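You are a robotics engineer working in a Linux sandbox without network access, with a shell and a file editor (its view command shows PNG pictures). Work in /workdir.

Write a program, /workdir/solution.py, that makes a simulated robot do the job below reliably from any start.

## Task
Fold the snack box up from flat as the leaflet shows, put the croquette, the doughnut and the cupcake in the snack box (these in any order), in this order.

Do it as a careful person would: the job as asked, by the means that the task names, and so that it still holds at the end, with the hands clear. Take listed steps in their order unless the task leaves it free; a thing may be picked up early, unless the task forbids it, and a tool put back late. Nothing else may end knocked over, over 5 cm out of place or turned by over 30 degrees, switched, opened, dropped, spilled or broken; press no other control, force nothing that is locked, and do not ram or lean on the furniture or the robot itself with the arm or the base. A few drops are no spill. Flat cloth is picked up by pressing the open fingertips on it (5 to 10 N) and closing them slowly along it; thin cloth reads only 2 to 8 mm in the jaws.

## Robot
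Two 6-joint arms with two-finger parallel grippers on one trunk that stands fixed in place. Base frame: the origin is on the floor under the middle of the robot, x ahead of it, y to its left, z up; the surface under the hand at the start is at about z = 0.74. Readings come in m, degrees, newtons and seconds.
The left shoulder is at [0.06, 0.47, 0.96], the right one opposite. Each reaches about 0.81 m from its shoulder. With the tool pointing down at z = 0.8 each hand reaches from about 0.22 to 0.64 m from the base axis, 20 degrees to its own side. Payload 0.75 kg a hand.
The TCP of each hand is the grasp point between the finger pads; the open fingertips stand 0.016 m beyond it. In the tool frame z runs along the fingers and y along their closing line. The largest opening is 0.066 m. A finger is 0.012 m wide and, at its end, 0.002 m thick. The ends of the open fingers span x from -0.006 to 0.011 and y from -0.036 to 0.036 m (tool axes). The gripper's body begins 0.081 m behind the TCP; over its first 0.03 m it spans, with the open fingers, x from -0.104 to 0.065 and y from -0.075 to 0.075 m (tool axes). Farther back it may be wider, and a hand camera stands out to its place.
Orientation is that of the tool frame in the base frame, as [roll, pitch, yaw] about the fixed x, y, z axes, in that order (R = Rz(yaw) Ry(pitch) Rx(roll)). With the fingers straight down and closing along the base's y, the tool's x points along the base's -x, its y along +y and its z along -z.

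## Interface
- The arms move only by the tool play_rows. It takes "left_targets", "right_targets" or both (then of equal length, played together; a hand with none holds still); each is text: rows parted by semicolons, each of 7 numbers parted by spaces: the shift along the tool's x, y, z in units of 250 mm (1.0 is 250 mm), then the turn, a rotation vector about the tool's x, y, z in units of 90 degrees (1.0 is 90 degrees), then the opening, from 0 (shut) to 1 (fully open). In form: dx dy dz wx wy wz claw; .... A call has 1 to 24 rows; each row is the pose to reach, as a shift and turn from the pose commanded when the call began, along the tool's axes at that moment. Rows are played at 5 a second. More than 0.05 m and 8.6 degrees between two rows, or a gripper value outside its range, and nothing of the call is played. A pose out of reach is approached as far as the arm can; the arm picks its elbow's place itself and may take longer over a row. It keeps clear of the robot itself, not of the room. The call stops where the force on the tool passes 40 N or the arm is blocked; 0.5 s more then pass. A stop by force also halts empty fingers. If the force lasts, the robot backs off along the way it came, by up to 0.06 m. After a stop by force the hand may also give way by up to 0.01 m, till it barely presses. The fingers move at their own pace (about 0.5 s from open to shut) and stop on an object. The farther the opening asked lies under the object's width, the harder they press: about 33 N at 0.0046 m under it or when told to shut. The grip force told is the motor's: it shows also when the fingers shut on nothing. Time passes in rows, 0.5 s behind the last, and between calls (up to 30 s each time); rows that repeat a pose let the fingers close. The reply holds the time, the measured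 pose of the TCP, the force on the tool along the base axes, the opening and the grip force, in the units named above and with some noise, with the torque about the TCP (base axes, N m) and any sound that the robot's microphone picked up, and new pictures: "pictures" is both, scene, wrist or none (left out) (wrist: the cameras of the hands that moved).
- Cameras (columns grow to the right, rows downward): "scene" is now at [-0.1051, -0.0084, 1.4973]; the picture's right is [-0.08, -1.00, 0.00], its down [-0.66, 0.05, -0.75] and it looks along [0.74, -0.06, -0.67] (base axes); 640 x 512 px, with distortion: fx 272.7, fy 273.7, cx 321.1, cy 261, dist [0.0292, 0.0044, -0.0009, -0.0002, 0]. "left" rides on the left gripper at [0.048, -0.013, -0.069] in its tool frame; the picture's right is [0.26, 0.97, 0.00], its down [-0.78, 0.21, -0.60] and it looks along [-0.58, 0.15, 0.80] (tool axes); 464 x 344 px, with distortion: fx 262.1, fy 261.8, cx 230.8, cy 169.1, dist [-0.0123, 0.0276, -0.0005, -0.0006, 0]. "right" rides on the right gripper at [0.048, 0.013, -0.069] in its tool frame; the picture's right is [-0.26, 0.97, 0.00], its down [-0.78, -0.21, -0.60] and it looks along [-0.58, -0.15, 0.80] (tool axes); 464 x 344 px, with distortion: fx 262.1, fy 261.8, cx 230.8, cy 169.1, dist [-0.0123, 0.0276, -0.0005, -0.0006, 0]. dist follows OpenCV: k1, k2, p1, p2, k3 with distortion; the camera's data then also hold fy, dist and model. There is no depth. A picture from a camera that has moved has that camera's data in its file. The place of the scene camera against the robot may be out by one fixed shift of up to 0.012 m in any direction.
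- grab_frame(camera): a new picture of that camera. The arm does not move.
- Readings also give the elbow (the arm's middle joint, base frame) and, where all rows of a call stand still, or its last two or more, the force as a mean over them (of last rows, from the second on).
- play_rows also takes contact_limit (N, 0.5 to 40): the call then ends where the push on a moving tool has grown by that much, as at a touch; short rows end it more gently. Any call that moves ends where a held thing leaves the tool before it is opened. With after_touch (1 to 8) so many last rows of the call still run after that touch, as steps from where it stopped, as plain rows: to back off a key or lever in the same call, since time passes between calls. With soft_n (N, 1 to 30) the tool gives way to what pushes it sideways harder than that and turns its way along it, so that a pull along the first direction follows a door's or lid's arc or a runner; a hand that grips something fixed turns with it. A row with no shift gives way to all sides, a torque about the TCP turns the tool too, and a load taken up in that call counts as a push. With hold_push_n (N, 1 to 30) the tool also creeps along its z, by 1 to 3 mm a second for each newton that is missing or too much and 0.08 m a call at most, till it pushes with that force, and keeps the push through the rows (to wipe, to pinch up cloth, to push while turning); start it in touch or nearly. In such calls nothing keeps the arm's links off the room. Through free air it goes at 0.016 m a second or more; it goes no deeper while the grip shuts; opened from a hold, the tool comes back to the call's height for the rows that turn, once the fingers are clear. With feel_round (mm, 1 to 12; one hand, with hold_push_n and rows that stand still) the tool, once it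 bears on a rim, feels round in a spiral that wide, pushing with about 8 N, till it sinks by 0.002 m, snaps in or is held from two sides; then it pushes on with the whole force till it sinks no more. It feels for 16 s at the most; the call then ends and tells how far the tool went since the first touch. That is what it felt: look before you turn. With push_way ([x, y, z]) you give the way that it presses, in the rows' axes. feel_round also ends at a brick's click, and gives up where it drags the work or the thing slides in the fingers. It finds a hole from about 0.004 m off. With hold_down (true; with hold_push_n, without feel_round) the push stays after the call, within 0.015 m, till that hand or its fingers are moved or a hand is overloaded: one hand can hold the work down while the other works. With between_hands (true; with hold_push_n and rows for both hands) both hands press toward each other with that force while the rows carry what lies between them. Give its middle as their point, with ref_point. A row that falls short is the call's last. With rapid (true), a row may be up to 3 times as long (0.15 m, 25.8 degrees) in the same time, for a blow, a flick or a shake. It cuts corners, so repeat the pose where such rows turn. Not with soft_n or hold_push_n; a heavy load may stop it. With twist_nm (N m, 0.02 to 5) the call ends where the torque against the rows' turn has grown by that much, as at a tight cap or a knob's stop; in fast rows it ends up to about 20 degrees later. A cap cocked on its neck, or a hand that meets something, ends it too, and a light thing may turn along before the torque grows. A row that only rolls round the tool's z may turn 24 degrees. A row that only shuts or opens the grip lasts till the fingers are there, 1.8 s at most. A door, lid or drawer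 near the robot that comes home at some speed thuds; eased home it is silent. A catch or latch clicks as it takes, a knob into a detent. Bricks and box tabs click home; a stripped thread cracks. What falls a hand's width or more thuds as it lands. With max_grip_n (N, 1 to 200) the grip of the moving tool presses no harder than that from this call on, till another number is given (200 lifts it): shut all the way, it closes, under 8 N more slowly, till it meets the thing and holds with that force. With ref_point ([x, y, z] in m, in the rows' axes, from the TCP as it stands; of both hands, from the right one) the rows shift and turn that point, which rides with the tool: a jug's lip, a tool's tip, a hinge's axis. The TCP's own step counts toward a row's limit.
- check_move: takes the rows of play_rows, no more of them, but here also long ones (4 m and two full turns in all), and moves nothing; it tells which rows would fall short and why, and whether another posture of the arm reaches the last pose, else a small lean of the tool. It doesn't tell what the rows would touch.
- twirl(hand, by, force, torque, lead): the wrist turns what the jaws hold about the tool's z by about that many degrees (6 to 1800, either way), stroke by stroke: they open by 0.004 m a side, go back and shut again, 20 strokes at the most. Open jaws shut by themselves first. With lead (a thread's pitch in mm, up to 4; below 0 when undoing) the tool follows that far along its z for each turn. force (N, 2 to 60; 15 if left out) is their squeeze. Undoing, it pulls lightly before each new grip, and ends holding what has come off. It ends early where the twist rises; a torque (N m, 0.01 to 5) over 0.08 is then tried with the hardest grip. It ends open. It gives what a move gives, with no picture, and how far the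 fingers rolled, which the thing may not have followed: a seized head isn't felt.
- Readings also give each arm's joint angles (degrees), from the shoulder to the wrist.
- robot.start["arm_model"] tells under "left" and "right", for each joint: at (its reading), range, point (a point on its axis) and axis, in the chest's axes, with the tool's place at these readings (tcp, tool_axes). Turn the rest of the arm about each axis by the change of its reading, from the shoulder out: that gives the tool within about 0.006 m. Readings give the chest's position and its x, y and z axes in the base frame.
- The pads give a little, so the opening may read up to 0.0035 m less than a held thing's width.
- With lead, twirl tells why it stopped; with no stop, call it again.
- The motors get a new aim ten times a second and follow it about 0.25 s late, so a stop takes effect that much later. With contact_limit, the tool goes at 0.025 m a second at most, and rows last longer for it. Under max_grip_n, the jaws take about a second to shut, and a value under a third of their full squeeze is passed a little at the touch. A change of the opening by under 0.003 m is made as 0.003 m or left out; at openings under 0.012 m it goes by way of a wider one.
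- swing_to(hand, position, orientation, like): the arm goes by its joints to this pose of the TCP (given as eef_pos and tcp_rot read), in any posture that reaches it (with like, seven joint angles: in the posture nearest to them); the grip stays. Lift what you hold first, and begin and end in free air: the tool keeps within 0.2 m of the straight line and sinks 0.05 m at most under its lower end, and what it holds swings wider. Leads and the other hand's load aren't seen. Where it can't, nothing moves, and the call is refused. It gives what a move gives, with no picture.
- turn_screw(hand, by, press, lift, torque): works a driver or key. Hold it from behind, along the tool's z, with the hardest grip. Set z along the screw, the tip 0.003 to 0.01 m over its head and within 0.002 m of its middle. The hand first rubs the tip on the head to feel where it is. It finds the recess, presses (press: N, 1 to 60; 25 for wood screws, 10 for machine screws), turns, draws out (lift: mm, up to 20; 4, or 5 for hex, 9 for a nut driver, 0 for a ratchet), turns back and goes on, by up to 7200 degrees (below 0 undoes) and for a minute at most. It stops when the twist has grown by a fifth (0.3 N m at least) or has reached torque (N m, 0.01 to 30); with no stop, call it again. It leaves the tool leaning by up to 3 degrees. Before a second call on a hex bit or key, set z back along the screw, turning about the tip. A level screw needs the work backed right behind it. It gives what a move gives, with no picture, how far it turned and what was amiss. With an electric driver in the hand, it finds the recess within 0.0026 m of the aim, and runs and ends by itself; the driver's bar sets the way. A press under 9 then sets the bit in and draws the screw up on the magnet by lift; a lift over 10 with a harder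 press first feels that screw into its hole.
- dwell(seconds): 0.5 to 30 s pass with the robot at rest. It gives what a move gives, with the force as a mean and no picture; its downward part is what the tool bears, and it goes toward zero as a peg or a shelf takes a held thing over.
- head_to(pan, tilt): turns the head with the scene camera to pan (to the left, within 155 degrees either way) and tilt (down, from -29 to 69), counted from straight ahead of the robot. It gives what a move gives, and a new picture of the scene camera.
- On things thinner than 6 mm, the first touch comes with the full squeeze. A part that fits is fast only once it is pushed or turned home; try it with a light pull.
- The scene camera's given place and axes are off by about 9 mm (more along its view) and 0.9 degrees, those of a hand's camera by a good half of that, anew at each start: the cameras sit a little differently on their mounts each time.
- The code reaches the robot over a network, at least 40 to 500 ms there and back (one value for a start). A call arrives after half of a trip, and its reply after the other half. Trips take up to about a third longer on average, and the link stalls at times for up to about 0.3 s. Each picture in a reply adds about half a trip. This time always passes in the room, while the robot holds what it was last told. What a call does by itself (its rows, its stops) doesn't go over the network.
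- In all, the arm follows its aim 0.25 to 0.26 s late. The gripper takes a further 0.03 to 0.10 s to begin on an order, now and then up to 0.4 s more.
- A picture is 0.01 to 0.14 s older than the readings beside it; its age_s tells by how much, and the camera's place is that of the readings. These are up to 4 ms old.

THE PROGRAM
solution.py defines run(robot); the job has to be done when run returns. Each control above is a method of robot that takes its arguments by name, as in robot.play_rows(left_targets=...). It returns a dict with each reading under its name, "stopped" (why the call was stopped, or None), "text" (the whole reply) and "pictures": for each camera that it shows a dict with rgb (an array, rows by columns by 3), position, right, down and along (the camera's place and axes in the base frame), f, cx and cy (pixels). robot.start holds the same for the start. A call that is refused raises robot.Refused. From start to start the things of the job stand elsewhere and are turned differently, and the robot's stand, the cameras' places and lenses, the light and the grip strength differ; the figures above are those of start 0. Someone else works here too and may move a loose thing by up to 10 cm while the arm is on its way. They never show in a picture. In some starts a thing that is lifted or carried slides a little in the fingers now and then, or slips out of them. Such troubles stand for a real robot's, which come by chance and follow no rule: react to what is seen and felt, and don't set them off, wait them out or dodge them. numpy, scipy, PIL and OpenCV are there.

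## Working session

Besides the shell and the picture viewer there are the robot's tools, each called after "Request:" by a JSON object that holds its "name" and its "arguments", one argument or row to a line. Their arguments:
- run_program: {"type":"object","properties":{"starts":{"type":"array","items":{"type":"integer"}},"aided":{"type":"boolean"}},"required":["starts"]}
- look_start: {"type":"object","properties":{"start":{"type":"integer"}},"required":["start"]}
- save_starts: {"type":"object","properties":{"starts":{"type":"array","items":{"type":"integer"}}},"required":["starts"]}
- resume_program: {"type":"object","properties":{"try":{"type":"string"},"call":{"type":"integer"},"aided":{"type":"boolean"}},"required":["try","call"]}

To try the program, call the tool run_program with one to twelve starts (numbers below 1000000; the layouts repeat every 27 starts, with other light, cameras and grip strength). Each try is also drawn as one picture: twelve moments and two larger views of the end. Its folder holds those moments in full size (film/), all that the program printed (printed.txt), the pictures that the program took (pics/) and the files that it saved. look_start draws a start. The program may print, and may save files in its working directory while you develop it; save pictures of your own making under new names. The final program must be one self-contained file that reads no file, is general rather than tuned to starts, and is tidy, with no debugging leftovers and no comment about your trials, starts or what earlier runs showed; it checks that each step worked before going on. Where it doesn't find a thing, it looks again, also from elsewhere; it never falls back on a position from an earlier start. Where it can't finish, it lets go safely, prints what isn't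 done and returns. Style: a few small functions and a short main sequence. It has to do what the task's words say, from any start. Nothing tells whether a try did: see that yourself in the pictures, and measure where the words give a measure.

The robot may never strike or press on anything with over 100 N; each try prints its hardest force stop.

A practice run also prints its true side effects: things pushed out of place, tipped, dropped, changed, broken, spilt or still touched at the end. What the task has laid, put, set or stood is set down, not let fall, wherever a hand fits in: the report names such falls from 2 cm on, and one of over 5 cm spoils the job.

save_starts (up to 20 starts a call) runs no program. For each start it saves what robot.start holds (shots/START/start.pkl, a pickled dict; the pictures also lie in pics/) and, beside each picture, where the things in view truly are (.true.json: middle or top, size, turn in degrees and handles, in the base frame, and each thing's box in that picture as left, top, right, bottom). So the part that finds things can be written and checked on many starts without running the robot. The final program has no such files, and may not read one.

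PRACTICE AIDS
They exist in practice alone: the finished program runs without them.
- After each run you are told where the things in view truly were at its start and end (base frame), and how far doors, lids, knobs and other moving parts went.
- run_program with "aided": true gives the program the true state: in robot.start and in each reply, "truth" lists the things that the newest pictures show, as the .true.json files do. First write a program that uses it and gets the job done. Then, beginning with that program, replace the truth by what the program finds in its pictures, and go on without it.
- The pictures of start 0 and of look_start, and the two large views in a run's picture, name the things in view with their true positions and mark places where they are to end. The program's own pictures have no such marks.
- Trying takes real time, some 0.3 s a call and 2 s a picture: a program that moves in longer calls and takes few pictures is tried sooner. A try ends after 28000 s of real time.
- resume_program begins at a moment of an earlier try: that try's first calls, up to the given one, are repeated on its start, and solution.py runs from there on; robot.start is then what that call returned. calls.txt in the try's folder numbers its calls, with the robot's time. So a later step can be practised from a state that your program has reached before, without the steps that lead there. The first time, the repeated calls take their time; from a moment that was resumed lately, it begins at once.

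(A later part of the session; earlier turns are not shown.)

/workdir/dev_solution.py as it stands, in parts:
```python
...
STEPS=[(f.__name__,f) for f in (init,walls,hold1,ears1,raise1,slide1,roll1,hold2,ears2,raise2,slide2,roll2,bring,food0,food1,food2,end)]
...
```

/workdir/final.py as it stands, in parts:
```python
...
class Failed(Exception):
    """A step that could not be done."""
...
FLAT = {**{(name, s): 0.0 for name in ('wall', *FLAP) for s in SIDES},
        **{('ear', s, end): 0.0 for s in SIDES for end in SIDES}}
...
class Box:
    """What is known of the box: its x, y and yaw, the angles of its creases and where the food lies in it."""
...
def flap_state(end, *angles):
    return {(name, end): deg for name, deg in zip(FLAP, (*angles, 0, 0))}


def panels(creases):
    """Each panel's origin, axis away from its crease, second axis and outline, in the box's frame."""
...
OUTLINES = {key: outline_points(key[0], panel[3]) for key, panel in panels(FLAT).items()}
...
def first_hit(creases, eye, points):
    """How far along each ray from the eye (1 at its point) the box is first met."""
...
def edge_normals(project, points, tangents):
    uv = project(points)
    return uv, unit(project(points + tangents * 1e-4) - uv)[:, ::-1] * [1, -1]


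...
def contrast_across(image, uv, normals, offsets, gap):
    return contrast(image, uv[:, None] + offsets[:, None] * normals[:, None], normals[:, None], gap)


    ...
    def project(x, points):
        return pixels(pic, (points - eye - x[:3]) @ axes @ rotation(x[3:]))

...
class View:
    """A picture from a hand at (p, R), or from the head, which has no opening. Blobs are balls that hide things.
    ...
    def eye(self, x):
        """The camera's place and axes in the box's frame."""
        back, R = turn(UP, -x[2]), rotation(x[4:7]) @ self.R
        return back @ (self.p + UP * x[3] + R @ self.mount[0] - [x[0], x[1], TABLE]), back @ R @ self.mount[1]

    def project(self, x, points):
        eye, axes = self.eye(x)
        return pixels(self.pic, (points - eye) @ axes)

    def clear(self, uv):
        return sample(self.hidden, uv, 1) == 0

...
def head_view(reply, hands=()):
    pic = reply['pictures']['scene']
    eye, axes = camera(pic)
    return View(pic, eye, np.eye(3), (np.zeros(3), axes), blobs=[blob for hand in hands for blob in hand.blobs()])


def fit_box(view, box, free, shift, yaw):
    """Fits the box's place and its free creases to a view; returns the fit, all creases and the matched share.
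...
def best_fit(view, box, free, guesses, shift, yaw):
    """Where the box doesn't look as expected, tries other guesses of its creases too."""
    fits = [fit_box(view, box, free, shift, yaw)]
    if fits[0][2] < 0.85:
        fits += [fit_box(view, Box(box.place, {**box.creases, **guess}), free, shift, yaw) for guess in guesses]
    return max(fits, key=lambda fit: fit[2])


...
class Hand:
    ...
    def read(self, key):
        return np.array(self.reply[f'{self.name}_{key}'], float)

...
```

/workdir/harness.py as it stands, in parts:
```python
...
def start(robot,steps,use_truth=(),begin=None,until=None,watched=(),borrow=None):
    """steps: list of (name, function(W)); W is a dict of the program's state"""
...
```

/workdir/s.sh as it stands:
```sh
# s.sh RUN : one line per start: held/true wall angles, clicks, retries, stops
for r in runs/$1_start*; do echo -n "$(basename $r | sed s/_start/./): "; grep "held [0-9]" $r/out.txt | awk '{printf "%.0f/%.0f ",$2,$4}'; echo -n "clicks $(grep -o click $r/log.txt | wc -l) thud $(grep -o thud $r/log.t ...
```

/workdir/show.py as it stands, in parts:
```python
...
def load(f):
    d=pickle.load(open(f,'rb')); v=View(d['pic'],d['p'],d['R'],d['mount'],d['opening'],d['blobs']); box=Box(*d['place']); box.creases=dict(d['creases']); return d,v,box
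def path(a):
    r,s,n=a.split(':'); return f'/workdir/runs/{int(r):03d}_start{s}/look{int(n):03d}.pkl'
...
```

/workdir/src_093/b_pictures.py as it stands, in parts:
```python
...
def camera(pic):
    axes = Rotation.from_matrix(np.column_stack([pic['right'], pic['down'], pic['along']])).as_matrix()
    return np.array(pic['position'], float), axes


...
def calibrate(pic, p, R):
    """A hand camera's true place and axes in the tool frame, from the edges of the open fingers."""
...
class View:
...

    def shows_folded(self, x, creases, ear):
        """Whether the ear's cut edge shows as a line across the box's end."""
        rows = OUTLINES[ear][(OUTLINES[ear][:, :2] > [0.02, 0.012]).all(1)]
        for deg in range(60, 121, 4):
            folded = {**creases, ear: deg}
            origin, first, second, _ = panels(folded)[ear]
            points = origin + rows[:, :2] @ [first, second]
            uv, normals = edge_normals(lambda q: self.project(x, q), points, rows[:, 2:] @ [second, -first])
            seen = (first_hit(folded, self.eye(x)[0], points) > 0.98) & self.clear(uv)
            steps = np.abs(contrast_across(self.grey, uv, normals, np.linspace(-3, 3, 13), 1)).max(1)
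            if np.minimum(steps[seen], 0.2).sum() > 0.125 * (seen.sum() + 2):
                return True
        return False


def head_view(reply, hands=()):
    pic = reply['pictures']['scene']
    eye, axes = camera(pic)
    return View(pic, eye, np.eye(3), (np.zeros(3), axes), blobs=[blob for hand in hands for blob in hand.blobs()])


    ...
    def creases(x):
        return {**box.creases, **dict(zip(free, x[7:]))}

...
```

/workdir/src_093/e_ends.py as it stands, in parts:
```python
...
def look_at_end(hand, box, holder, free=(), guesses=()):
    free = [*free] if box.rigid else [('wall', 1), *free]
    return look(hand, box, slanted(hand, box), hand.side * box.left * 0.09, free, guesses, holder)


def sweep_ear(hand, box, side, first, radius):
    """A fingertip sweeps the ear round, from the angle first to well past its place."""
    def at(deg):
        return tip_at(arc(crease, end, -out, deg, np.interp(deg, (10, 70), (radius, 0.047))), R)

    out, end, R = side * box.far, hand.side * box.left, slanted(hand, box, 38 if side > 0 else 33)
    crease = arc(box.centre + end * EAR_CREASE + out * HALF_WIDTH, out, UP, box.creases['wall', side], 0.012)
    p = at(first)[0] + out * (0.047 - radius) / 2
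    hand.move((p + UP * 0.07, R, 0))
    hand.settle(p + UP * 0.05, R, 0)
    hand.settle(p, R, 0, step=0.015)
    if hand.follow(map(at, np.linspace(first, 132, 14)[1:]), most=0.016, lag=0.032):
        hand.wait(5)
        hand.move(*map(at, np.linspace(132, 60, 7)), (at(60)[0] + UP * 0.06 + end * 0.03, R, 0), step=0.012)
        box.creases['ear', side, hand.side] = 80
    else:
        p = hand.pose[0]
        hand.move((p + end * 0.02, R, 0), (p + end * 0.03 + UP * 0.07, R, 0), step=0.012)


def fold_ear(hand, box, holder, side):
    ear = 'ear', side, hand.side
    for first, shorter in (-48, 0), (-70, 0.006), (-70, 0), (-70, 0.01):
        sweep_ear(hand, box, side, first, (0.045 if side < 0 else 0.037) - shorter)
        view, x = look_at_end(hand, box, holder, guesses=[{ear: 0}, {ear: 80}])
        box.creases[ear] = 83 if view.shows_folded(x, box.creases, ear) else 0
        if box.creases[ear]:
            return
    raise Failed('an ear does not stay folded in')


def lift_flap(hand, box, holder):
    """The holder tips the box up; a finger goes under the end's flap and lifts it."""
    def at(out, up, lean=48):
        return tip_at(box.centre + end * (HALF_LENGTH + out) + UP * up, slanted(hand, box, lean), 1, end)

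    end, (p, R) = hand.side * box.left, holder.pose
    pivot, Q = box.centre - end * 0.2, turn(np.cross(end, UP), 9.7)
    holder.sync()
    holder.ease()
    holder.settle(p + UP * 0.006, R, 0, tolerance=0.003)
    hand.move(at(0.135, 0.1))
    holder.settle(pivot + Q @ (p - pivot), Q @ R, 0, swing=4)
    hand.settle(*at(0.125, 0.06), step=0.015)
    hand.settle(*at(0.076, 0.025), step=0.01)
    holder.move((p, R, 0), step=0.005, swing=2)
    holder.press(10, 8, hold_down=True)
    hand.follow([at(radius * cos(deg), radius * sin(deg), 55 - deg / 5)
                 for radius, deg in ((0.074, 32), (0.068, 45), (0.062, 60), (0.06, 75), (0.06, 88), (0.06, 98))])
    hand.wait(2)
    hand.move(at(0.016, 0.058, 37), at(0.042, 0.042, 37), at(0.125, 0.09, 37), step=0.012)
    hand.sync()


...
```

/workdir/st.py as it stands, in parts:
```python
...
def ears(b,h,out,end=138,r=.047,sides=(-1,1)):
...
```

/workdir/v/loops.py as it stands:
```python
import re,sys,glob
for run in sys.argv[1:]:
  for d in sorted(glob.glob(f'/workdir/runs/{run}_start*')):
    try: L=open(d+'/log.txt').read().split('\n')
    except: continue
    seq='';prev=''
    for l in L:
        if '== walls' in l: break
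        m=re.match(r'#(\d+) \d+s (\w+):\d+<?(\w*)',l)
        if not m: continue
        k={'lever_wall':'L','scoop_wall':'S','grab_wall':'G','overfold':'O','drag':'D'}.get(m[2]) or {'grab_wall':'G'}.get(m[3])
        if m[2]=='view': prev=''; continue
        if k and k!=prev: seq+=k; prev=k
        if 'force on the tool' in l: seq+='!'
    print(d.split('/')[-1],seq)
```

View /tmp/m.png

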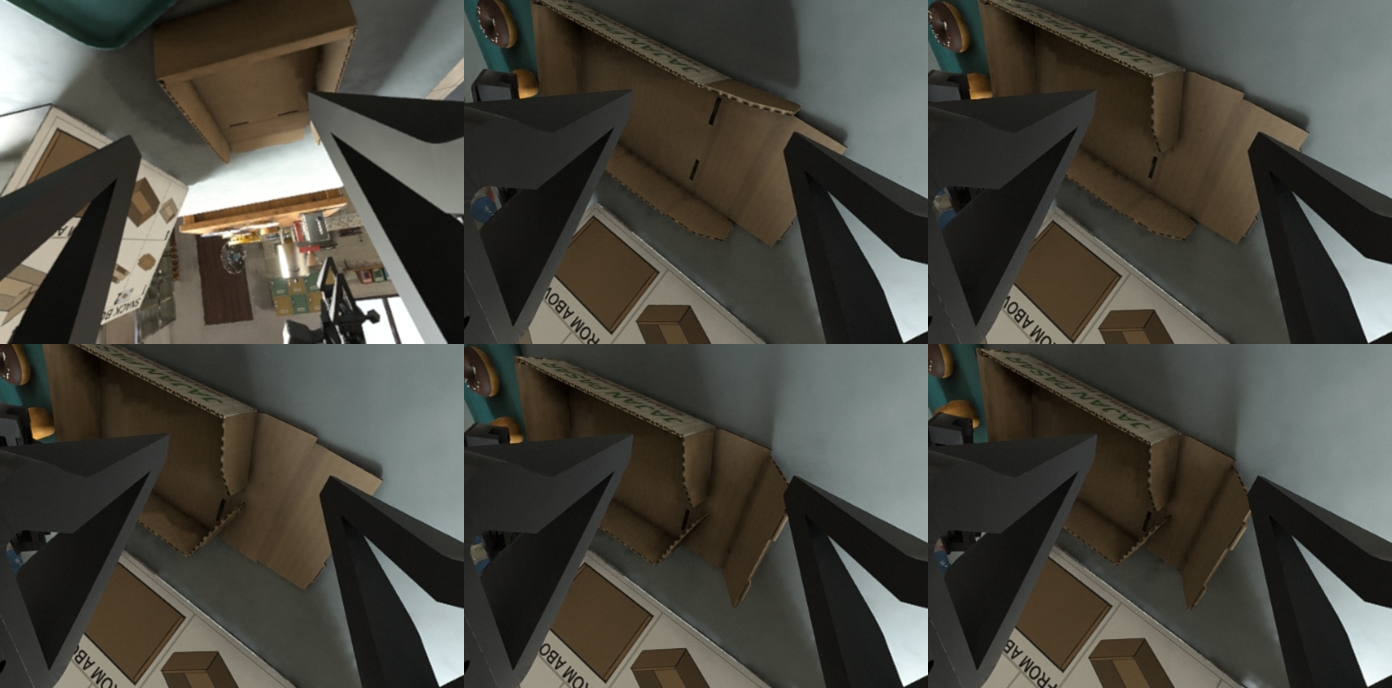

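```bash
cd /workdir && ls runs/093_start1036/pics | grep scene.png | tail -14 | tr '\n' ' '; python3 - <<'E'
import json,numpy as np,sys
from PIL import Image
sys.path.insert(0,'/workdir')
from final import *
d='runs/093_start1036/pics/'
def pic(n):
    j=json.load(open(d+n+'.json')); j['rgb']=np.array(Image.open(d+n+'.png').convert('RGB')); return j
c={**FLAT,('wall',1):90,('wall',-1):90,('ear',1,-1):90,('ear',-1,-1):90,**flap_state(-1,90,85,95)}
for n,extra in ('397',{}),('414',{}),('439',{('ear',-1,1):78}),('461',{('ear',-1,1):78,('ear',1,1):72}),('488',{('ear',-1,1):78,('ear',1,1):72,('strip',1):59}),('570',{('ear',-1,1):78,('ear',1,1):72,('strip',1):59}):
    v=head_view({'pictures':{'scene':pic(n+'_scene')}})
    x,_,q=fit_box(v,Box([.41,.08,0],{**c,**extra}),[],.08,15)
    h='right' if n=='397' else 'left'
    print(n,x[:3].round(3),round(q,2),np.round(pic(n+'_'+h)['position'],3))
E
for s in 1034 1035 1037 1038; do python3 - <<E
import json,glob
f=sorted(glob.glob('/workdir/runs/093_start$s/pics/*_left.json'))
print($s,[[round(v,3) for v in json.load(open(g))['position']] for g in f[-6:-4]])
E
done
```

```text
248_scene.png 274_scene.png 299_scene.png 328_scene.png 338_scene.png 378_scene.png 397_scene.png 414_scene.png 439_scene.png 461_scene.png 488_scene.png 514_scene.png 544_scene.png 570_scene.png 397 [0.381 0.086 0.59 ] 0.95 [ 0.394 -0.165  0.908]
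414 [ 0.389  0.093 -0.741] 0.86 [0.278 0.265 0.935]
439 [ 0.394  0.094 -0.601] 0.87 [0.29  0.274 0.928]
461 [ 0.393  0.098 -1.774] 0.85 [0.294 0.275 0.922]
488 [ 0.408  0.104 -0.495] 0.82 [0.295 0.286 0.928]
570 [ 0.442  0.113 -5.117] 0.84 [0.337 0.292 0.935]
1034 [[0.273, 0.265, 0.948], [0.275, 0.28, 0.934]]
1035 [[0.272, 0.26, 0.951], [0.283, 0.276, 0.941]]
1037 [[0.27, 0.265, 0.943], [0.261, 0.277, 0.932]]
1038 [[0.274, 0.261, 0.951], [0.278, 0.277, 0.94]]
```

```bash
cd /workdir && cat > v/ear.py <<'E'
import sys,glob,pickle,re,numpy as np
sys.path.insert(0,'/workdir')
import final as S
from final import *
from multiprocessing import Pool
def job(a):
    f,ear=a; D=pickle.load(open(f,'rb'))
    v=View(D['pic'],D['p'],D['R'],D['mount'],D['opening'],D['blobs']); box=Box(D['place'],D['creases'])
    x,c,q=best_fit(v,box,D['free'],D['unsure'],*D['args'][0])
    return f,ear,x,c,q,D['true']
if __name__=='__main__':
    jobs=[]
    for d in sorted(sum((glob.glob(f'/workdir/runs/{r}_start*') for r in ('076','077','079','089')),[])):
        for f in sorted(glob.glob(d+'/look*.pkl')):
            D=pickle.load(open(f,'rb'))
            if D['unsure'] and len(D['unsure'])==2 and list(D['unsure'][0])[0][0]=='ear': jobs.append((f,list(D['unsure'][0])[0]))
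    R=Pool(8).map(job,jobs); pickle.dump(R,open('/tmp/ears.pkl','wb'))
    for e in [('ear',s,k) for k in(-1,1) for s in(-1,1)]: print(e,sorted(round(r[5].get(e,-1)) for r in R if r[1]==e))
E
time OMP_NUM_THREADS=1 python3 v/ear.py
```

```text
('ear', -1, -1) [6, 77, 78, 78, 79, 79, 79, 80, 80, 80, 80, 80, 80, 80, 81, 81, 81, 81, 81, 82, 82, 82, 82, 83, 84, 85]
('ear', 1, -1) [78, 79, 79, 80, 81, 81, 81, 82, 82, 82, 82, 82, 82, 82, 83, 83, 83, 85]
('ear', -1, 1) [76, 77, 78, 78, 79, 79, 79, 80, 80, 80, 80, 80, 81, 81, 82, 82, 83, 83, 83, 83, 84, 84, 84, 84, 89]
('ear', 1, 1) [78, 80, 80, 80, 82, 83, 84, 84, 84, 84, 85, 85, 85, 85, 85, 86, 87, 88, 90, 96]
real	0m56.239s
user	1m48.298s
sys	0m0.527s
```

```bash
cd /workdir && cat > v/ear2.py <<'E'
import sys,pickle,numpy as np
sys.path.insert(0,'/workdir')
from final import *
def scores(self,x,creases,ear,tol,degs,lo=(0.02,0.012)):
    rows = OUTLINES[ear][(OUTLINES[ear][:, :2] > lo).all(1)]; out=[]
    for deg in degs:
        folded = {**creases, ear: deg}
        origin, first, second, _ = panels(folded)[ear]
        points = origin + rows[:, :2] @ [first, second]
        uv, normals = edge_normals(lambda q: self.project(x, q), points, rows[:, 2:] @ [second, -first])
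        seen = (first_hit(folded, self.eye(x)[0], points) > 0.98) & self.clear(uv)
        steps = np.abs(contrast_across(self.grey, uv, normals, np.linspace(-tol, tol, 4*tol+1), 1)).max(1)
        out.append(np.minimum(steps[seen], 0.2).sum()/(seen.sum()+2))
    return np.array(out)
if __name__=='__main__':
  R=pickle.load(open('/tmp/ears.pkl','rb')); degs=np.arange(56,121,2); res={}
  for f,ear,x,c,q,true in R:
    if true.get(ear,0)<30: continue
    D=pickle.load(open(f,'rb')); v=View(D['pic'],D['p'],D['R'],D['mount'],D['opening'],D['blobs'])
    for tol in (1,2,3):
        s=scores(v,x,c,ear,tol,degs); w=np.maximum(s-.85*s.max(),0)
        res.setdefault((ear[1:],tol),[]).append(round((w@degs)/w.sum()-true[ear]))
    # fit as a free crease
    b=Box(x[:3],{**c,ear:80}); y,cc,qq=fit_box(v,b,[*D['free'],ear],.01,2)
    res.setdefault((ear[1:],9),[]).append(round(cc[ear]-true[ear]))
  for k in sorted(res): print(k,*sorted(res[k]))
E
OMP_NUM_THREADS=1 python3 v/ear2.py
```

```text
((-1, -1), 1) -4 -3 -3 -3 -3 -2 -2 -1 -1 0 0 0 0 0 1 1 1 1 1 1 1 1 2 2 2
((-1, -1), 2) -5 -4 -4 -3 -3 -3 -1 -1 0 0 0 0 0 1 1 1 1 1 1 2 2 2 2 3 3
((-1, -1), 3) -5 -4 -4 -3 -3 -2 -2 0 0 0 0 1 1 1 1 1 1 1 2 2 2 2 3 3 4
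((-1, -1), 9) -5 -4 -3 -2 -2 -2 -2 -1 -1 -1 -1 -1 0 0 0 0 0 0 0 1 1 1 2 2 3
((-1, 1), 1) -1 0 0 0 0 1 1 1 2 2 2 2 3 4 4 4 4 5 5 5 5 6 7 7 7
((-1, 1), 2) 0 0 0 1 1 1 1 1 1 1 2 2 2 2 3 3 3 3 4 4 4 5 5 5 7
((-1, 1), 3) -1 0 0 0 1 1 1 1 1 1 2 2 2 2 2 3 3 3 3 3 3 4 4 5 6
((-1, 1), 9) -9 -4 -4 -4 -4 -3 -3 -3 -3 -2 -2 -1 -1 0 0 0 0 0 1 1 1 2 2 3 4
((1, -1), 1) -8 -8 -6 0 1 1 1 1 1 1 1 1 2 2 2 2 2 3
((1, -1), 2) -9 -6 -4 0 1 1 1 1 1 1 1 1 1 1 2 2 2 3
((1, -1), 3) -7 -6 -5 -2 1 1 1 1 1 1 1 1 1 2 2 2 2 3
((1, -1), 9) -5 -3 -3 -3 -2 -2 -2 -2 -2 -2 -2 -1 -1 -1 0 1 1 2
((1, 1), 1) 0 1 1 1 1 1 2 2 2 2 2 2 2 2 2 2 2 3 3 3
((1, 1), 2) 1 1 2 2 2 2 2 2 2 2 2 2 2 2 2 2 2 3 3 3
((1, 1), 3) 1 1 1 1 1 1 2 2 2 2 2 2 2 2 2 2 2 2 2 3
((1, 1), 9) -16 -10 -8 -7 -6 -5 -5 -5 -5 -5 -4 -4 -4 -4 -3 -2 0 0 0 2
```

```bash
cd /workdir && python3 - <<'E'
def edit(p,*pairs):
    s=open(p).read()
    for a,b in pairs:
        assert a in s,a
        s=s.replace(a,b)
    open(p,'w').write(s)
s=open('src/b_pictures.py').read()
old=s[s.index("    def shows_folded"):s.index("def head_view")]
new='''    def ear_angle(self, x, creases, ear):
        """The angle at which the ear's cut edge shows as a line across the box's end, or 0 if it doesn't."""
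        rows, angles, scores = OUTLINES[ear][(OUTLINES[ear][:, :2] > [0.02, 0.012]).all(1)], np.arange(56, 121, 2), []
        for deg in angles:
            folded = {**creases, ear: deg}
            origin, first, second, _ = panels(folded)[ear]
            points = origin + rows[:, :2] @ [first, second]
            uv, normals = edge_normals(lambda q: self.project(x, q), points, rows[:, 2:] @ [second, -first])
            seen = (first_hit(folded, self.eye(x)[0], points) > 0.98) & self.clear(uv)
            steps = np.abs(contrast_across(self.grey, uv, normals, np.linspace(-3, 3, 13), 1)).max(1)
            scores.append(np.minimum(steps[seen], 0.2).sum() / (seen.sum() + 2))
        weights = np.maximum(np.array(scores) - 0.85 * max(scores), 0)
        return np.average(angles, weights=weights) if max(scores) > 0.125 else 0


'''
edit('src/b_pictures.py',(old,new))
s=open('src/e_ends.py').read()
old=s[s.index("def fold_ear"):s.index("def lift_flap")]
new='''def fold_ear(hand, box, holder, side):
    """An ear that springs back too far would block the end wall, so it is swept again, and further."""
    ear, last = ('ear', side, hand.side), 135
    for first, shorter in (-48, 0), (-70, 0.006), (-70, 0), (-70, 0.01):
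        sweep_ear(hand, box, side, first, last, (0.045 if side < 0 else 0.037) - shorter)
        view, x = look_at_end(hand, box, holder, guesses=[{ear: 0}, {ear: 80}])
        box.creases[ear] = deg = view.ear_angle(x, box.creases, ear)
        if deg > 78 or deg and last == 148:
            return
        last = min(148, last + 85 - deg) if deg else last
    if not box.creases[ear]:
        raise Failed('an ear does not stay folded in')


'''
edit('src/e_ends.py',(old,new),
("""def sweep_ear(hand, box, side, first, radius):
    \"\"\"A fingertip sweeps the ear round, from the angle first to well past its place.\"\"\"""","""def sweep_ear(hand, box, side, first, last, radius):
    \"\"\"A fingertip sweeps the ear round, from the angle first to the angle last, well past its place.\"\"\""""),
("np.linspace(first, 132, 14)","np.linspace(first, last, 14)"),("np.linspace(132, 60, 7)","np.linspace(last, 60, 7)"))
E
python3 build.py; grep -n shows_folded *.py src/*.py | grep -v final_; python3 - <<'E'
import json,numpy as np,sys
from PIL import Image
sys.path.insert(0,'/workdir')
from final import *
d='runs/093_start1036/pics/'
def pic(n):
    j=json.load(open(d+n+'.json')); j['rgb']=np.array(Image.open(d+n+'.png').convert('RGB')); return j
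# tool pose from the nominal mount
j0=json.load(open('start0/pics/000_left.json')); e0,a0=camera(j0)
R0=Rotation.from_euler('xyz',[178.8,-.7,179.7],degrees=True).as_matrix(); me,ma=R0.T@(e0-[.2797,.0742,1.0748]),R0.T@a0
c={**FLAT,('wall',1):90,('wall',-1):90,('ear',1,-1):90,('ear',-1,-1):90,**flap_state(-1,90,85,95)}
for n,extra in ('439',{('ear',-1,1):80}),('461',{('ear',-1,1):80,('ear',1,1):80}):
    P=pic(n+'_left'); e,a=camera(P); R=a@ma.T; p=e-R@me
    v=View(P,p,R,calibrate(P,p,R),.066)
    x,cc,q=fit_box(v,Box([.394,.096,-1],{**c,**extra}),[],.04,10)
    print(n,x.round(3),round(q,2),[round(v.ear_angle(x,cc,k),1) for k in extra])
E
```

```text
fake2.py:7:S.fit_box=fit; S.View.shows_folded=lambda *a: True; S.Hand.clicks=property(lambda s: s.__dict__.__setitem__("k",s.__dict__.get("k",0)+1) or s.k,lambda s,v: None)
solution.py:363:    def shows_folded(self, x, creases, ear):
solution.py:921:        box.creases[ear] = 83 if view.shows_folded(x, box.creases, ear) else 0
439 [ 3.990e-01  9.100e-02 -2.375e+00  2.000e-03 -1.895e+00 -6.420e-01
 -0.000e+00] 0.78 [np.float64(80.8)]
461 [ 3.970e-01  9.600e-02 -4.072e+00  2.000e-03 -1.725e+00 -5.100e-01
 -0.000e+00] 0.91 [np.float64(82.3), np.float64(74.9)]
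```

```bash
cd /workdir && python3 - <<'E'
s=open('src/e_ends.py').read()
a="        last = min(148, last + 85 - deg) if deg else last\n"
assert a in s
s=s.replace(a,"        last = 148 if deg else last\n")
open('src/e_ends.py','w').write(s)
E
python3 build.py && sed -n '/^def fold_ear/,/^def lift_flap/p' final.py && cp dev_solution.py solution.py && cat >> solution.py <<'E'
_ea=S.View.ear_angle
S.View.ear_angle=lambda *a: min(_ea(*a),77.9)
def run(robot): H.start(robot,STEPS,until='roll2',watched=('pinch_wall','roll_flap','squeeze_flap','sweep_ear','steady'))
E
```

```text
def fold_ear(hand, box, holder, side):
    """An ear that springs back too far would block the end wall, so it is swept again, and further."""
    ear, last = ('ear', side, hand.side), 135
    for first, shorter in (-48, 0), (-70, 0.006), (-70, 0), (-70, 0.01):
        sweep_ear(hand, box, side, first, last, (0.045 if side < 0 else 0.037) - shorter)
        view, x = look_at_end(hand, box, holder, guesses=[{ear: 0}, {ear: 80}])
        box.creases[ear] = deg = view.ear_angle(x, box.creases, ear)
        if deg > 78 or deg and last == 148:
            return
        last = 148 if deg else last
    if not box.creases[ear]:
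        raise Failed('an ear does not stay folded in')


def lift_flap(hand, box, holder):
```

Request:
{"name": "run_program", "arguments": {
  "starts": [1036,1044,1045,1046],
  "aided": true
}}

```text
start 1036: the program ran to its end; ended at 990 s after 594 calls; force stops 0; side effects: snack box back is still touched; picture: runs/094_start1036/film.png
truly, at the start (base frame, m): snack box middle [0.435, 0.247, 0.741], turned -80.0 degrees; croquette middle [0.476, -0.111, 0.759], turned -66.0 degrees; snack box inside top [0.439, 0.247, 0.743], turned -80.0 degrees; doughnut middle [0.398, -0.145, 0.756], turned -66.0 degrees; cupcake middle [0.318, -0.181, 0.763], turned -66.0 degrees; snack box front wall middle [0.346, 0.231, 0.741], turned to 0.0 degrees (shut 90.0, open 0.0); snack box right front ear middle [0.368, 0.109, 0.741], turned to 0.0 degrees (shut 90.0, open 0.0); snack box right outer wall middle [0.456, 0.126, 0.741], turned to 0.0 degrees (shut 90.0, open 0.0); cake tray middle [0.398, -0.145, 0.746], turned -66.0 degrees; snack box right wall top middle [0.461, 0.099, 0.741], turned to 0.0 degrees (shut 90.0, open 0.0); snack box right inner wall middle [0.465, 0.072, 0.741], turned to 0.0 degrees (shut 90.0, open 0.0); snack box left front ear middle [0.326, 0.354, 0.741], turned to 0.0 degrees (shut 90.0, open 0.0); snack box back wall middle [0.525, 0.262, 0.741], turned to 0.0 degrees (shut 90.0, open 0.0); snack box left outer wall middle [0.415, 0.367, 0.741], turned to 0.0 degrees (shut 90.0, open 0.0); snack box right back ear middle [0.545, 0.139, 0.741], turned to 0.0 degrees (shut 90.0, open 0.0); snack box left wall top middle [0.41, 0.394, 0.741], turned to 0.0 degrees (shut 90.0, open 0.0)
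truly, at the end (base frame, m): snack box middle [0.389, 0.088, 0.742], turned -90.0 degrees; croquette middle [0.474, -0.133, 0.759], turned -58.0 degrees; snack box inside top [0.393, 0.088, 0.743], turned -90.0 degrees; doughnut middle [0.403, -0.157, 0.756], turned -69.0 degrees; cupcake middle [0.321, -0.187, 0.763], turned -70.0 degrees; snack box back wall middle [0.456, 0.088, 0.766], turned to 89.7 degrees (shut 90.0, open 0.0); snack box left wall top middle [0.389, 0.183, 0.79], turned to 91.1 degrees (shut 90.0, open 0.0); snack box left outer wall middle [0.389, 0.186, 0.766], turned to 89.4 degrees (shut 90.0, open 0.0); snack box left inner wall middle [0.389, 0.179, 0.766], turned to 88.1 degrees (shut 90.0, open 0.0); snack box left front ear middle [0.352, 0.183, 0.765], turned to 89.6 degrees (shut 90.0, open 0.0); snack box right inner wall middle [0.39, -0.004, 0.767], turned to 95.5 degrees (shut 90.0, open 0.0); snack box right wall top middle [0.39, -0.008, 0.79], turned to 83.6 degrees (shut 90.0, open 0.0); snack box right outer wall middle [0.39, -0.011, 0.766], turned to 89.4 degrees (shut 90.0, open 0.0); snack box front wall middle [0.323, 0.087, 0.766], turned to 89.4 degrees (shut 90.0, open 0.0); cake tray middle [0.404, -0.157, 0.746], turned -70.0 degrees; snack box leaflet middle [0.715, 0.233, 0.873], turned -92.0 degrees
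truly, parts that move: snack box front wall turns from 90 (shut) to 0 (open) degrees: 0 at the start, 0 to 145 on the way, 89.4 at the end; snack box right front ear turns from 90 (shut) to 0 (open) degrees: 0 at the start, -19.1 to 150.8 on the way, 89.6 at the end; snack box right outer wall turns from 90 (shut) to 0 (open) degrees: 0 at the start, -1.4 to 91.2 on the way, 89.4 at the end; snack box right wall top turns from 90 (shut) to 0 (open) degrees: 0 at the start, -0.1 to 99.1 on the way, 83.6 at the end; snack box right inner wall turns from 90 (shut) to 0 (open) degrees: 0 at the start, -0.1 to 101.1 on the way, 95.5 at the end; snack box left front ear turns from 90 (shut) to 0 (open) degrees: 0 at the start, -19.1 to 148 on the way, 89.6 at the end; snack box back wall turns from 90 (shut) to 0 (open) degrees: 0 at the start, 0 to 128.9 on the way, 89.7 at the end; snack box left outer wall turns from 90 (shut) to 0 (open) degrees: 0 at the start, 0 to 91 on the way, 89.4 at the end

start 1044: the program ran to its end; ended at 980 s after 617 calls; force stops 1, the hardest at 40 N; side effects: snack box front is still touched; picture: runs/094_start1044/film.png
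truly, at the start (base frame, m): snack box middle [0.419, 0.167, 0.741], turned 84.0 degrees; croquette middle [0.496, -0.311, 0.759], turned 173.0 degrees; snack box inside top [0.415, 0.168, 0.743], turned 84.0 degrees; doughnut middle [0.506, -0.227, 0.756], turned 173.0 degrees; cupcake middle [0.516, -0.14, 0.763], turned 173.0 degrees; snack box back wall middle [0.329, 0.176, 0.741], turned to 0.0 degrees (shut 90.0, open 0.0); snack box left back ear middle [0.318, 0.052, 0.741], turned to 0.0 degrees (shut 90.0, open 0.0); snack box left outer wall middle [0.407, 0.045, 0.741], turned to 0.0 degrees (shut 90.0, open 0.0); snack box left wall top middle [0.405, 0.018, 0.741], turned to 0.0 degrees (shut 90.0, open 0.0); snack box left inner wall middle [0.402, -0.009, 0.741], turned to 0.0 degrees (shut 90.0, open 0.0); snack box right back ear middle [0.343, 0.3, 0.741], turned to 0.0 degrees (shut 90.0, open 0.0); snack box front wall middle [0.51, 0.158, 0.741], turned to 0.0 degrees (shut 90.0, open 0.0); snack box left front ear middle [0.496, 0.035, 0.741], turned to 0.0 degrees (shut 90.0, open 0.0); snack box right outer wall middle [0.431, 0.289, 0.741], turned to 0.0 degrees (shut 90.0, open 0.0); snack box right wall top middle [0.434, 0.316, 0.741], turned to 0.0 degrees (shut 90.0, open 0.0); snack box right inner wall middle [0.437, 0.343, 0.741], turned to 0.0 degrees (shut 90.0, open 0.0)
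truly, at the end (base frame, m): snack box middle [0.402, 0.084, 0.742], turned 91.0 degrees; croquette middle [0.496, -0.311, 0.759], turned 173.0 degrees; snack box inside top [0.398, 0.084, 0.743], turned 91.0 degrees; doughnut middle [0.506, -0.227, 0.756], turned 173.0 degrees; cupcake middle [0.516, -0.14, 0.763], turned 173.0 degrees; snack box front wall middle [0.469, 0.085, 0.766], turned to 89.7 degrees (shut 90.0, open 0.0); snack box right wall top middle [0.401, 0.179, 0.79], turned to 88.2 degrees (shut 90.0, open 0.0); snack box right outer wall middle [0.401, 0.183, 0.766], turned to 89.4 degrees (shut 90.0, open 0.0); snack box right inner wall middle [0.401, 0.175, 0.766], turned to 91.0 degrees (shut 90.0, open 0.0); snack box right back ear middle [0.363, 0.179, 0.765], turned to 89.6 degrees (shut 90.0, open 0.0); snack box left inner wall middle [0.404, -0.007, 0.766], turned to 87.5 degrees (shut 90.0, open 0.0); snack box left wall top middle [0.404, -0.011, 0.79], turned to 91.7 degrees (shut 90.0, open 0.0); snack box left outer wall middle [0.404, -0.014, 0.766], turned to 89.4 degrees (shut 90.0, open 0.0); snack box back wall middle [0.335, 0.083, 0.766], turned to 89.4 degrees (shut 90.0, open 0.0); cake tray middle [0.506, -0.227, 0.746], turned 173.0 degrees; snack box leaflet middle [0.845, 0.075, 0.873], turned -72.0 degrees
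truly, parts that move: snack box back wall turns from 90 (shut) to 0 (open) degrees: 0 at the start, 0 to 144.1 on the way, 89.4 at the end; snack box left back ear turns from 90 (shut) to 0 (open) degrees: 0 at the start, -16.9 to 147.8 on the way, 89.5 at the end; snack box left outer wall turns from 90 (shut) to 0 (open) degrees: 0 at the start, 0 to 91.3 on the way, 89.4 at the end; snack box left wall top turns from 90 (shut) to 0 (open) degrees: 0 at the start, -0.1 to 98.6 on the way, 91.7 at the end; snack box left inner wall turns from 90 (shut) to 0 (open) degrees: 0 at the start, 0 to 110.5 on the way, 87.5 at the end; snack box right back ear turns from 90 (shut) to 0 (open) degrees: 0 at the start, -16.9 to 154.5 on the way, 89.6 at the end; snack box front wall turns from 90 (shut) to 0 (open) degrees: 0 at the start, 0 to 126 on the way, 89.7 at the end; snack box left front ear turns from 90 (shut) to 0 (open) degrees: 0 at the start, 0 to 163.5 on the way, 89.6 at the end

start 1045: the program ran to its end; ended at 1060 s after 645 calls; force stops 0; side effects: snack box back is still touched; picture: runs/094_start1045/film.png
truly, at the start (base frame, m): snack box middle [0.494, 0.197, 0.741], turned -80.0 degrees; croquette middle [0.455, -0.187, 0.759], turned 33.0 degrees; snack box inside top [0.498, 0.197, 0.743], turned -80.0 degrees; doughnut middle [0.501, -0.258, 0.756], turned 33.0 degrees; cupcake middle [0.549, -0.332, 0.763], turned 33.0 degrees; snack box front wall middle [0.404, 0.181, 0.741], turned to 0.0 degrees (shut 90.0, open 0.0); snack box right front ear middle [0.427, 0.059, 0.741], turned to 0.0 degrees (shut 90.0, open 0.0); cake tray middle [0.501, -0.258, 0.746], turned 33.0 degrees; snack box right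 outer wall middle [0.514, 0.076, 0.741], turned to 0.0 degrees (shut 90.0, open 0.0); snack box right wall top middle [0.519, 0.049, 0.741], turned to 0.0 degrees (shut 90.0, open 0.0); snack box left front ear middle [0.385, 0.304, 0.741], turned to 0.0 degrees (shut 90.0, open 0.0); snack box right inner wall middle [0.524, 0.023, 0.741], turned to 0.0 degrees (shut 90.0, open 0.0); snack box left outer wall middle [0.473, 0.317, 0.741], turned to 0.0 degrees (shut 90.0, open 0.0); snack box right back ear middle [0.603, 0.089, 0.741], turned to 0.0 degrees (shut 90.0, open 0.0); snack box back wall middle [0.583, 0.212, 0.741], turned to 0.0 degrees (shut 90.0, open 0.0); snack box left wall top middle [0.468, 0.344, 0.741], turned to 0.0 degrees (shut 90.0, open 0.0)
truly, at the end (base frame, m): snack box middle [0.395, 0.082, 0.741], turned -90.0 degrees; croquette middle [0.455, -0.187, 0.759], turned 33.0 degrees; snack box inside top [0.399, 0.082, 0.743], turned -90.0 degrees; doughnut middle [0.501, -0.258, 0.756], turned 33.0 degrees; cupcake middle [0.549, -0.332, 0.763], turned 33.0 degrees; snack box back wall middle [0.461, 0.082, 0.766], turned to 90.9 degrees (shut 90.0, open 0.0); snack box left wall top middle [0.395, 0.177, 0.789], turned to 93.6 degrees (shut 90.0, open 0.0); snack box left outer wall middle [0.395, 0.18, 0.766], turned to 89.4 degrees (shut 90.0, open 0.0); snack box left inner wall middle [0.395, 0.173, 0.766], turned to 85.6 degrees (shut 90.0, open 0.0); snack box left front ear middle [0.358, 0.177, 0.764], turned to 89.6 degrees (shut 90.0, open 0.0); snack box right inner wall middle [0.395, -0.01, 0.767], turned to 96.7 degrees (shut 90.0, open 0.0); snack box right wall top middle [0.395, -0.014, 0.79], turned to 82.4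 degrees (shut 90.0, open 0.0); snack box right outer wall middle [0.395, -0.017, 0.766], turned to 89.4 degrees (shut 90.0, open 0.0); snack box front wall middle [0.328, 0.082, 0.766], turned to 89.8 degrees (shut 90.0, open 0.0); cake tray middle [0.501, -0.258, 0.746], turned 33.0 degrees; snack box leaflet middle [0.77, 0.174, 0.873], turned -110.0 degrees
truly, parts that move: snack box front wall turns from 90 (shut) to 0 (open) degrees: 0 at the start, 0 to 144.7 on the way, 89.8 at the end; snack box right front ear turns from 90 (shut) to 0 (open) degrees: 0 at the start, -18.3 to 157.8 on the way, 89.6 at the end; snack box right outer wall turns from 90 (shut) to 0 (open) degrees: 0 at the start, 0 to 91.5 on the way, 89.4 at the end; snack box right wall top turns from 90 (shut) to 0 (open) degrees: 0 at the start, -0.1 to 99.1 on the way, 82.4 at the end; snack box left front ear turns from 90 (shut) to 0 (open) degrees: 0 at the start, -18.3 to 157.4 on the way, 89.6 at the end; snack box right inner wall turns from 90 (shut) to 0 (open) degrees: 0 at the start, 0 to 104.8 on the way, 96.7 at the end; snack box left outer wall turns from 90 (shut) to 0 (open) degrees: 0 at the start, 0 to 91.1 on the way, 89.4 at the end; snack box right back ear turns from 90 (shut) to 0 (open) degrees: 0 at the start, 0 to 161.8 on the way, 89.6 at the end

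start 1046: the program ran to its end; ended at 1149 s after 668 calls; force stops 0; side effects: snack box back is still touched; picture: runs/094_start1046/film.png
truly, at the start (base frame, m): snack box middle [0.471, 0.186, 0.741], turned -76.0 degrees; croquette middle [0.548, -0.37, 0.759], turned -170.0 degrees; snack box inside top [0.475, 0.187, 0.743], turned -76.0 degrees; doughnut middle [0.533, -0.287, 0.756], turned -170.0 degrees; cupcake middle [0.517, -0.2, 0.763], turned -170.0 degrees; snack box right front ear middle [0.413, 0.044, 0.741], turned to 0.0 degrees (shut 90.0, open 0.0); snack box front wall middle [0.383, 0.165, 0.741], turned to 0.0 degrees (shut 90.0, open 0.0); snack box right outer wall middle [0.499, 0.067, 0.741], turned to 0.0 degrees (shut 90.0, open 0.0); snack box right wall top middle [0.506, 0.04, 0.741], turned to 0.0 degrees (shut 90.0, open 0.0); snack box right inner wall middle [0.512, 0.014, 0.741], turned to 0.0 degrees (shut 90.0, open 0.0); snack box left front ear middle [0.355, 0.286, 0.741], turned to 0.0 degrees (shut 90.0, open 0.0); snack box left outer wall middle [0.442, 0.305, 0.741], turned to 0.0 degrees (shut 90.0, open 0.0); snack box right back ear middle [0.587, 0.086, 0.741], turned to 0.0 degrees (shut 90.0, open 0.0); snack box back wall middle [0.559, 0.207, 0.741], turned to 0.0 degrees (shut 90.0, open 0.0); snack box left wall top middle [0.436, 0.332, 0.741], turned to 0.0 degrees (shut 90.0, open 0.0); snack box left inner wall middle [0.429, 0.358, 0.741], turned to 0.0 degrees (shut 90.0, open 0.0)
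truly, at the end (base frame, m): snack box middle [0.395, 0.08, 0.742], turned -91.0 degrees; snack box inside top [0.399, 0.08, 0.743], turned -91.0 degrees; doughnut middle [0.533, -0.287, 0.756], turned -170.0 degrees; cupcake middle [0.517, -0.2, 0.763], turned -170.0 degrees; snack box back wall middle [0.462, 0.079, 0.766], turned to 90.3 degrees (shut 90.0, open 0.0); snack box left wall top middle [0.397, 0.175, 0.789], turned to 93.5 degrees (shut 90.0, open 0.0); snack box left outer wall middle [0.397, 0.179, 0.766], turned to 89.4 degrees (shut 90.0, open 0.0); snack box left inner wall middle [0.397, 0.171, 0.766], turned to 85.7 degrees (shut 90.0, open 0.0); snack box left front ear middle [0.359, 0.176, 0.765], turned to 89.6 degrees (shut 90.0, open 0.0); snack box right inner wall middle [0.394, -0.011, 0.766], turned to 89.2 degrees (shut 90.0, open 0.0); snack box right wall top middle [0.394, -0.015, 0.79], turned to 90.0 degrees (shut 90.0, open 0.0); snack box right outer wall middle [0.394, -0.018, 0.766], turned to 89.4 degrees (shut 90.0, open 0.0); snack box front wall middle [0.329, 0.081, 0.766], turned to 89.7 degrees (shut 90.0, open 0.0); cake tray middle [0.533, -0.287, 0.746], turned -170.0 degrees; snack box leaflet middle [0.826, -0.007, 0.873], turned -77.0 degrees
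truly, parts that move: snack box right front ear turns from 90 (shut) to 0 (open) degrees: 0 at the start, -14 to 155.7 on the way, 89.5 at the end; snack box front wall turns from 90 (shut) to 0 (open) degrees: 0 at the start, 0 to 143.1 on the way, 89.7 at the end; snack box right outer wall turns from 90 (shut) to 0 (open) degrees: 0 at the start, 0 to 91.5 on the way, 89.4 at the end; snack box right wall top turns from 90 (shut) to 0 (open) degrees: 0 at the start, -0.1 to 98.8 on the way, 90 at the end; snack box right inner wall turns from 90 (shut) to 0 (open) degrees: 0 at the start, 0 to 97.9 on the way, 89.2 at the end; snack box left front ear turns from 90 (shut) to 0 (open) degrees: 0 at the start, -14 to 153.6 on the way, 89.6 at the end; snack box left outer wall turns from 90 (shut) to 0 (open) degrees: 0 at the start, 0 to 91.1 on the way, 89.4 at the end; snack box right back ear turns from 90 (shut) to 0 (open) degrees: 0 at the start, 0 to 162.1 on the way, 89.6 at the end
```

```bash
cd /workdir && cp final.py solution.py; ./s.sh 094; python3 v/loops.py 094; for r in runs/094_*; do echo $r; grep "sweep_ear #" $r/out.txt | awk '{o=""; for(i=1;i<=NF;i++) if($i ~ /^e[FN][lr]/) o=o" "$i; printf "%s;",o}' | sed 's/ e..-[0-9]*//g'; echo; grep "== raise\|== roll" $r/out.txt | cut -c1-130; done
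```

```text
094.1036: 88/86 88/87 88/86 clicks 4 thud 0 ears 8 rolls 2 reach 0  pinch_wall #170 0.0 o5; ! #376 642s squeeze_flap:993<lock_flap;
094.1044: 88/86 89/87 88/86 clicks 4 thud 0 ears 8 rolls 2 reach 1  ! #125 217s lever_wall:673<fold_long_wall; pinch_wall #176 0.0 o7; ! #185 319s scoop_wall:720<pinch_wall; ! #187 322s scoop_wall:720<pinch_wall;
094.1045: 88/90 88/90 89/91 clicks 4 thud 0 ears 8 rolls 3 reach 0 
094.1046: 88/87 88/88 88/87 clicks 4 thud 0 ears 8 rolls 3 reach 0 
094_start1036 DLLSOLLSSO
094_start1044 DLLSOL!LSSO
094_start1045 DLLSOLLSO
094_start1046 DLLLSOLLSO
runs/094_start1036
 eNr82; eNr89; eFr84 eNr89; eFr95 eNr89; eNl78; eNl87; eFl61 eNl87; eFl101 eNl87;
== raise1 #341 585s [407 162 y-1] F88 N80 or49 eFr95 eNr89
== roll1 #393 667s [398 88 y-1] F88 N88 or89 sr83 ir96 eFr90 eNr90
== raise2 #545 916s [432 88 y-3] F91 N89 ol49 or89 sr84 ir96 eFl101 eNl87
== roll2 #594 990s [389 88 y0] F90 N89 ol89 or89 sl91 sr84 il88 ir96 eFl90 eNl90 cro[  85 -221   17] dou[  14 -245   14] cup[ -68 
runs/094_start1044
 eNr80; eNr88; eFr83 eNr88; eFr97 eNr88; eNl81; eNl91; eFl84 eNl91; eFl98 eNl91;
== raise1 #353 581s [404 159 y0] F88 N80 or49 eFr97 eNr88
== roll1 #420 680s [396 82 y-1] F88 N88 or89 sr92 ir87 eFr90 eNr90
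== raise2 #570 910s [421 90 y0] F91 N89 ol50 or89 sr92 ir87 eFl98 eNl91
== roll2 #617 980s [402 84 y1] F90 N89 ol89 or89 sl88 sr92 il91 ir88 eFl90 eNl90 cro[  94 -395   17] dou[ 104 -311   14] cup[ 114 
runs/094_start1045
 eNr84; eNr94; eFr86 eNr94; eFr96 eNr94; eNl84; eNl93; eFl91 eNl93; eFl99 eNl93;
== raise1 #338 571s [390 154 y-1] F90 N80 or48 eFr96 eNr94
== roll1 #392 665s [383 78 y-1] F92 N88 or89 sr82 ir97 eFr90 eNl-5 eNr90
== raise2 #538 891s [412 91 y-1] F92 N89 ol50 or90 sr82 ir97 eFl99 eNl93
== roll2 #645 1060s [395 82 y0] F91 N90 ol89 or89 sl94 sr82 il86 ir97 eFl90 eNl90 cro[  60 -269   18] dou[ 106 -340   15] cup[ 154
runs/094_start1046
 eNr83; eNr92; eFr84 eNr92; eFr96 eNr92; eNl83; eNl91; eFl87 eNl91; eFl98 eNl91;
== raise1 #351 611s [403 154 y0] F88 N80 or50 eFr96 eNr92
== roll1 #400 702s [386 77 y-1] F89 N88 or89 sr90 ir89 eFr90 eNr90
== raise2 #557 964s [399 92 y-1] F91 N89 ol50 or89 sr90 ir89 eFl98 eNl91
== roll2 #668 1148s [395 80 y-1] F90 N90 ol89 or89 sl94 sr90 il86 ir89 eFl90 eNl90 dou[ 138 -367   14] cup[ 122 -280   21]
```

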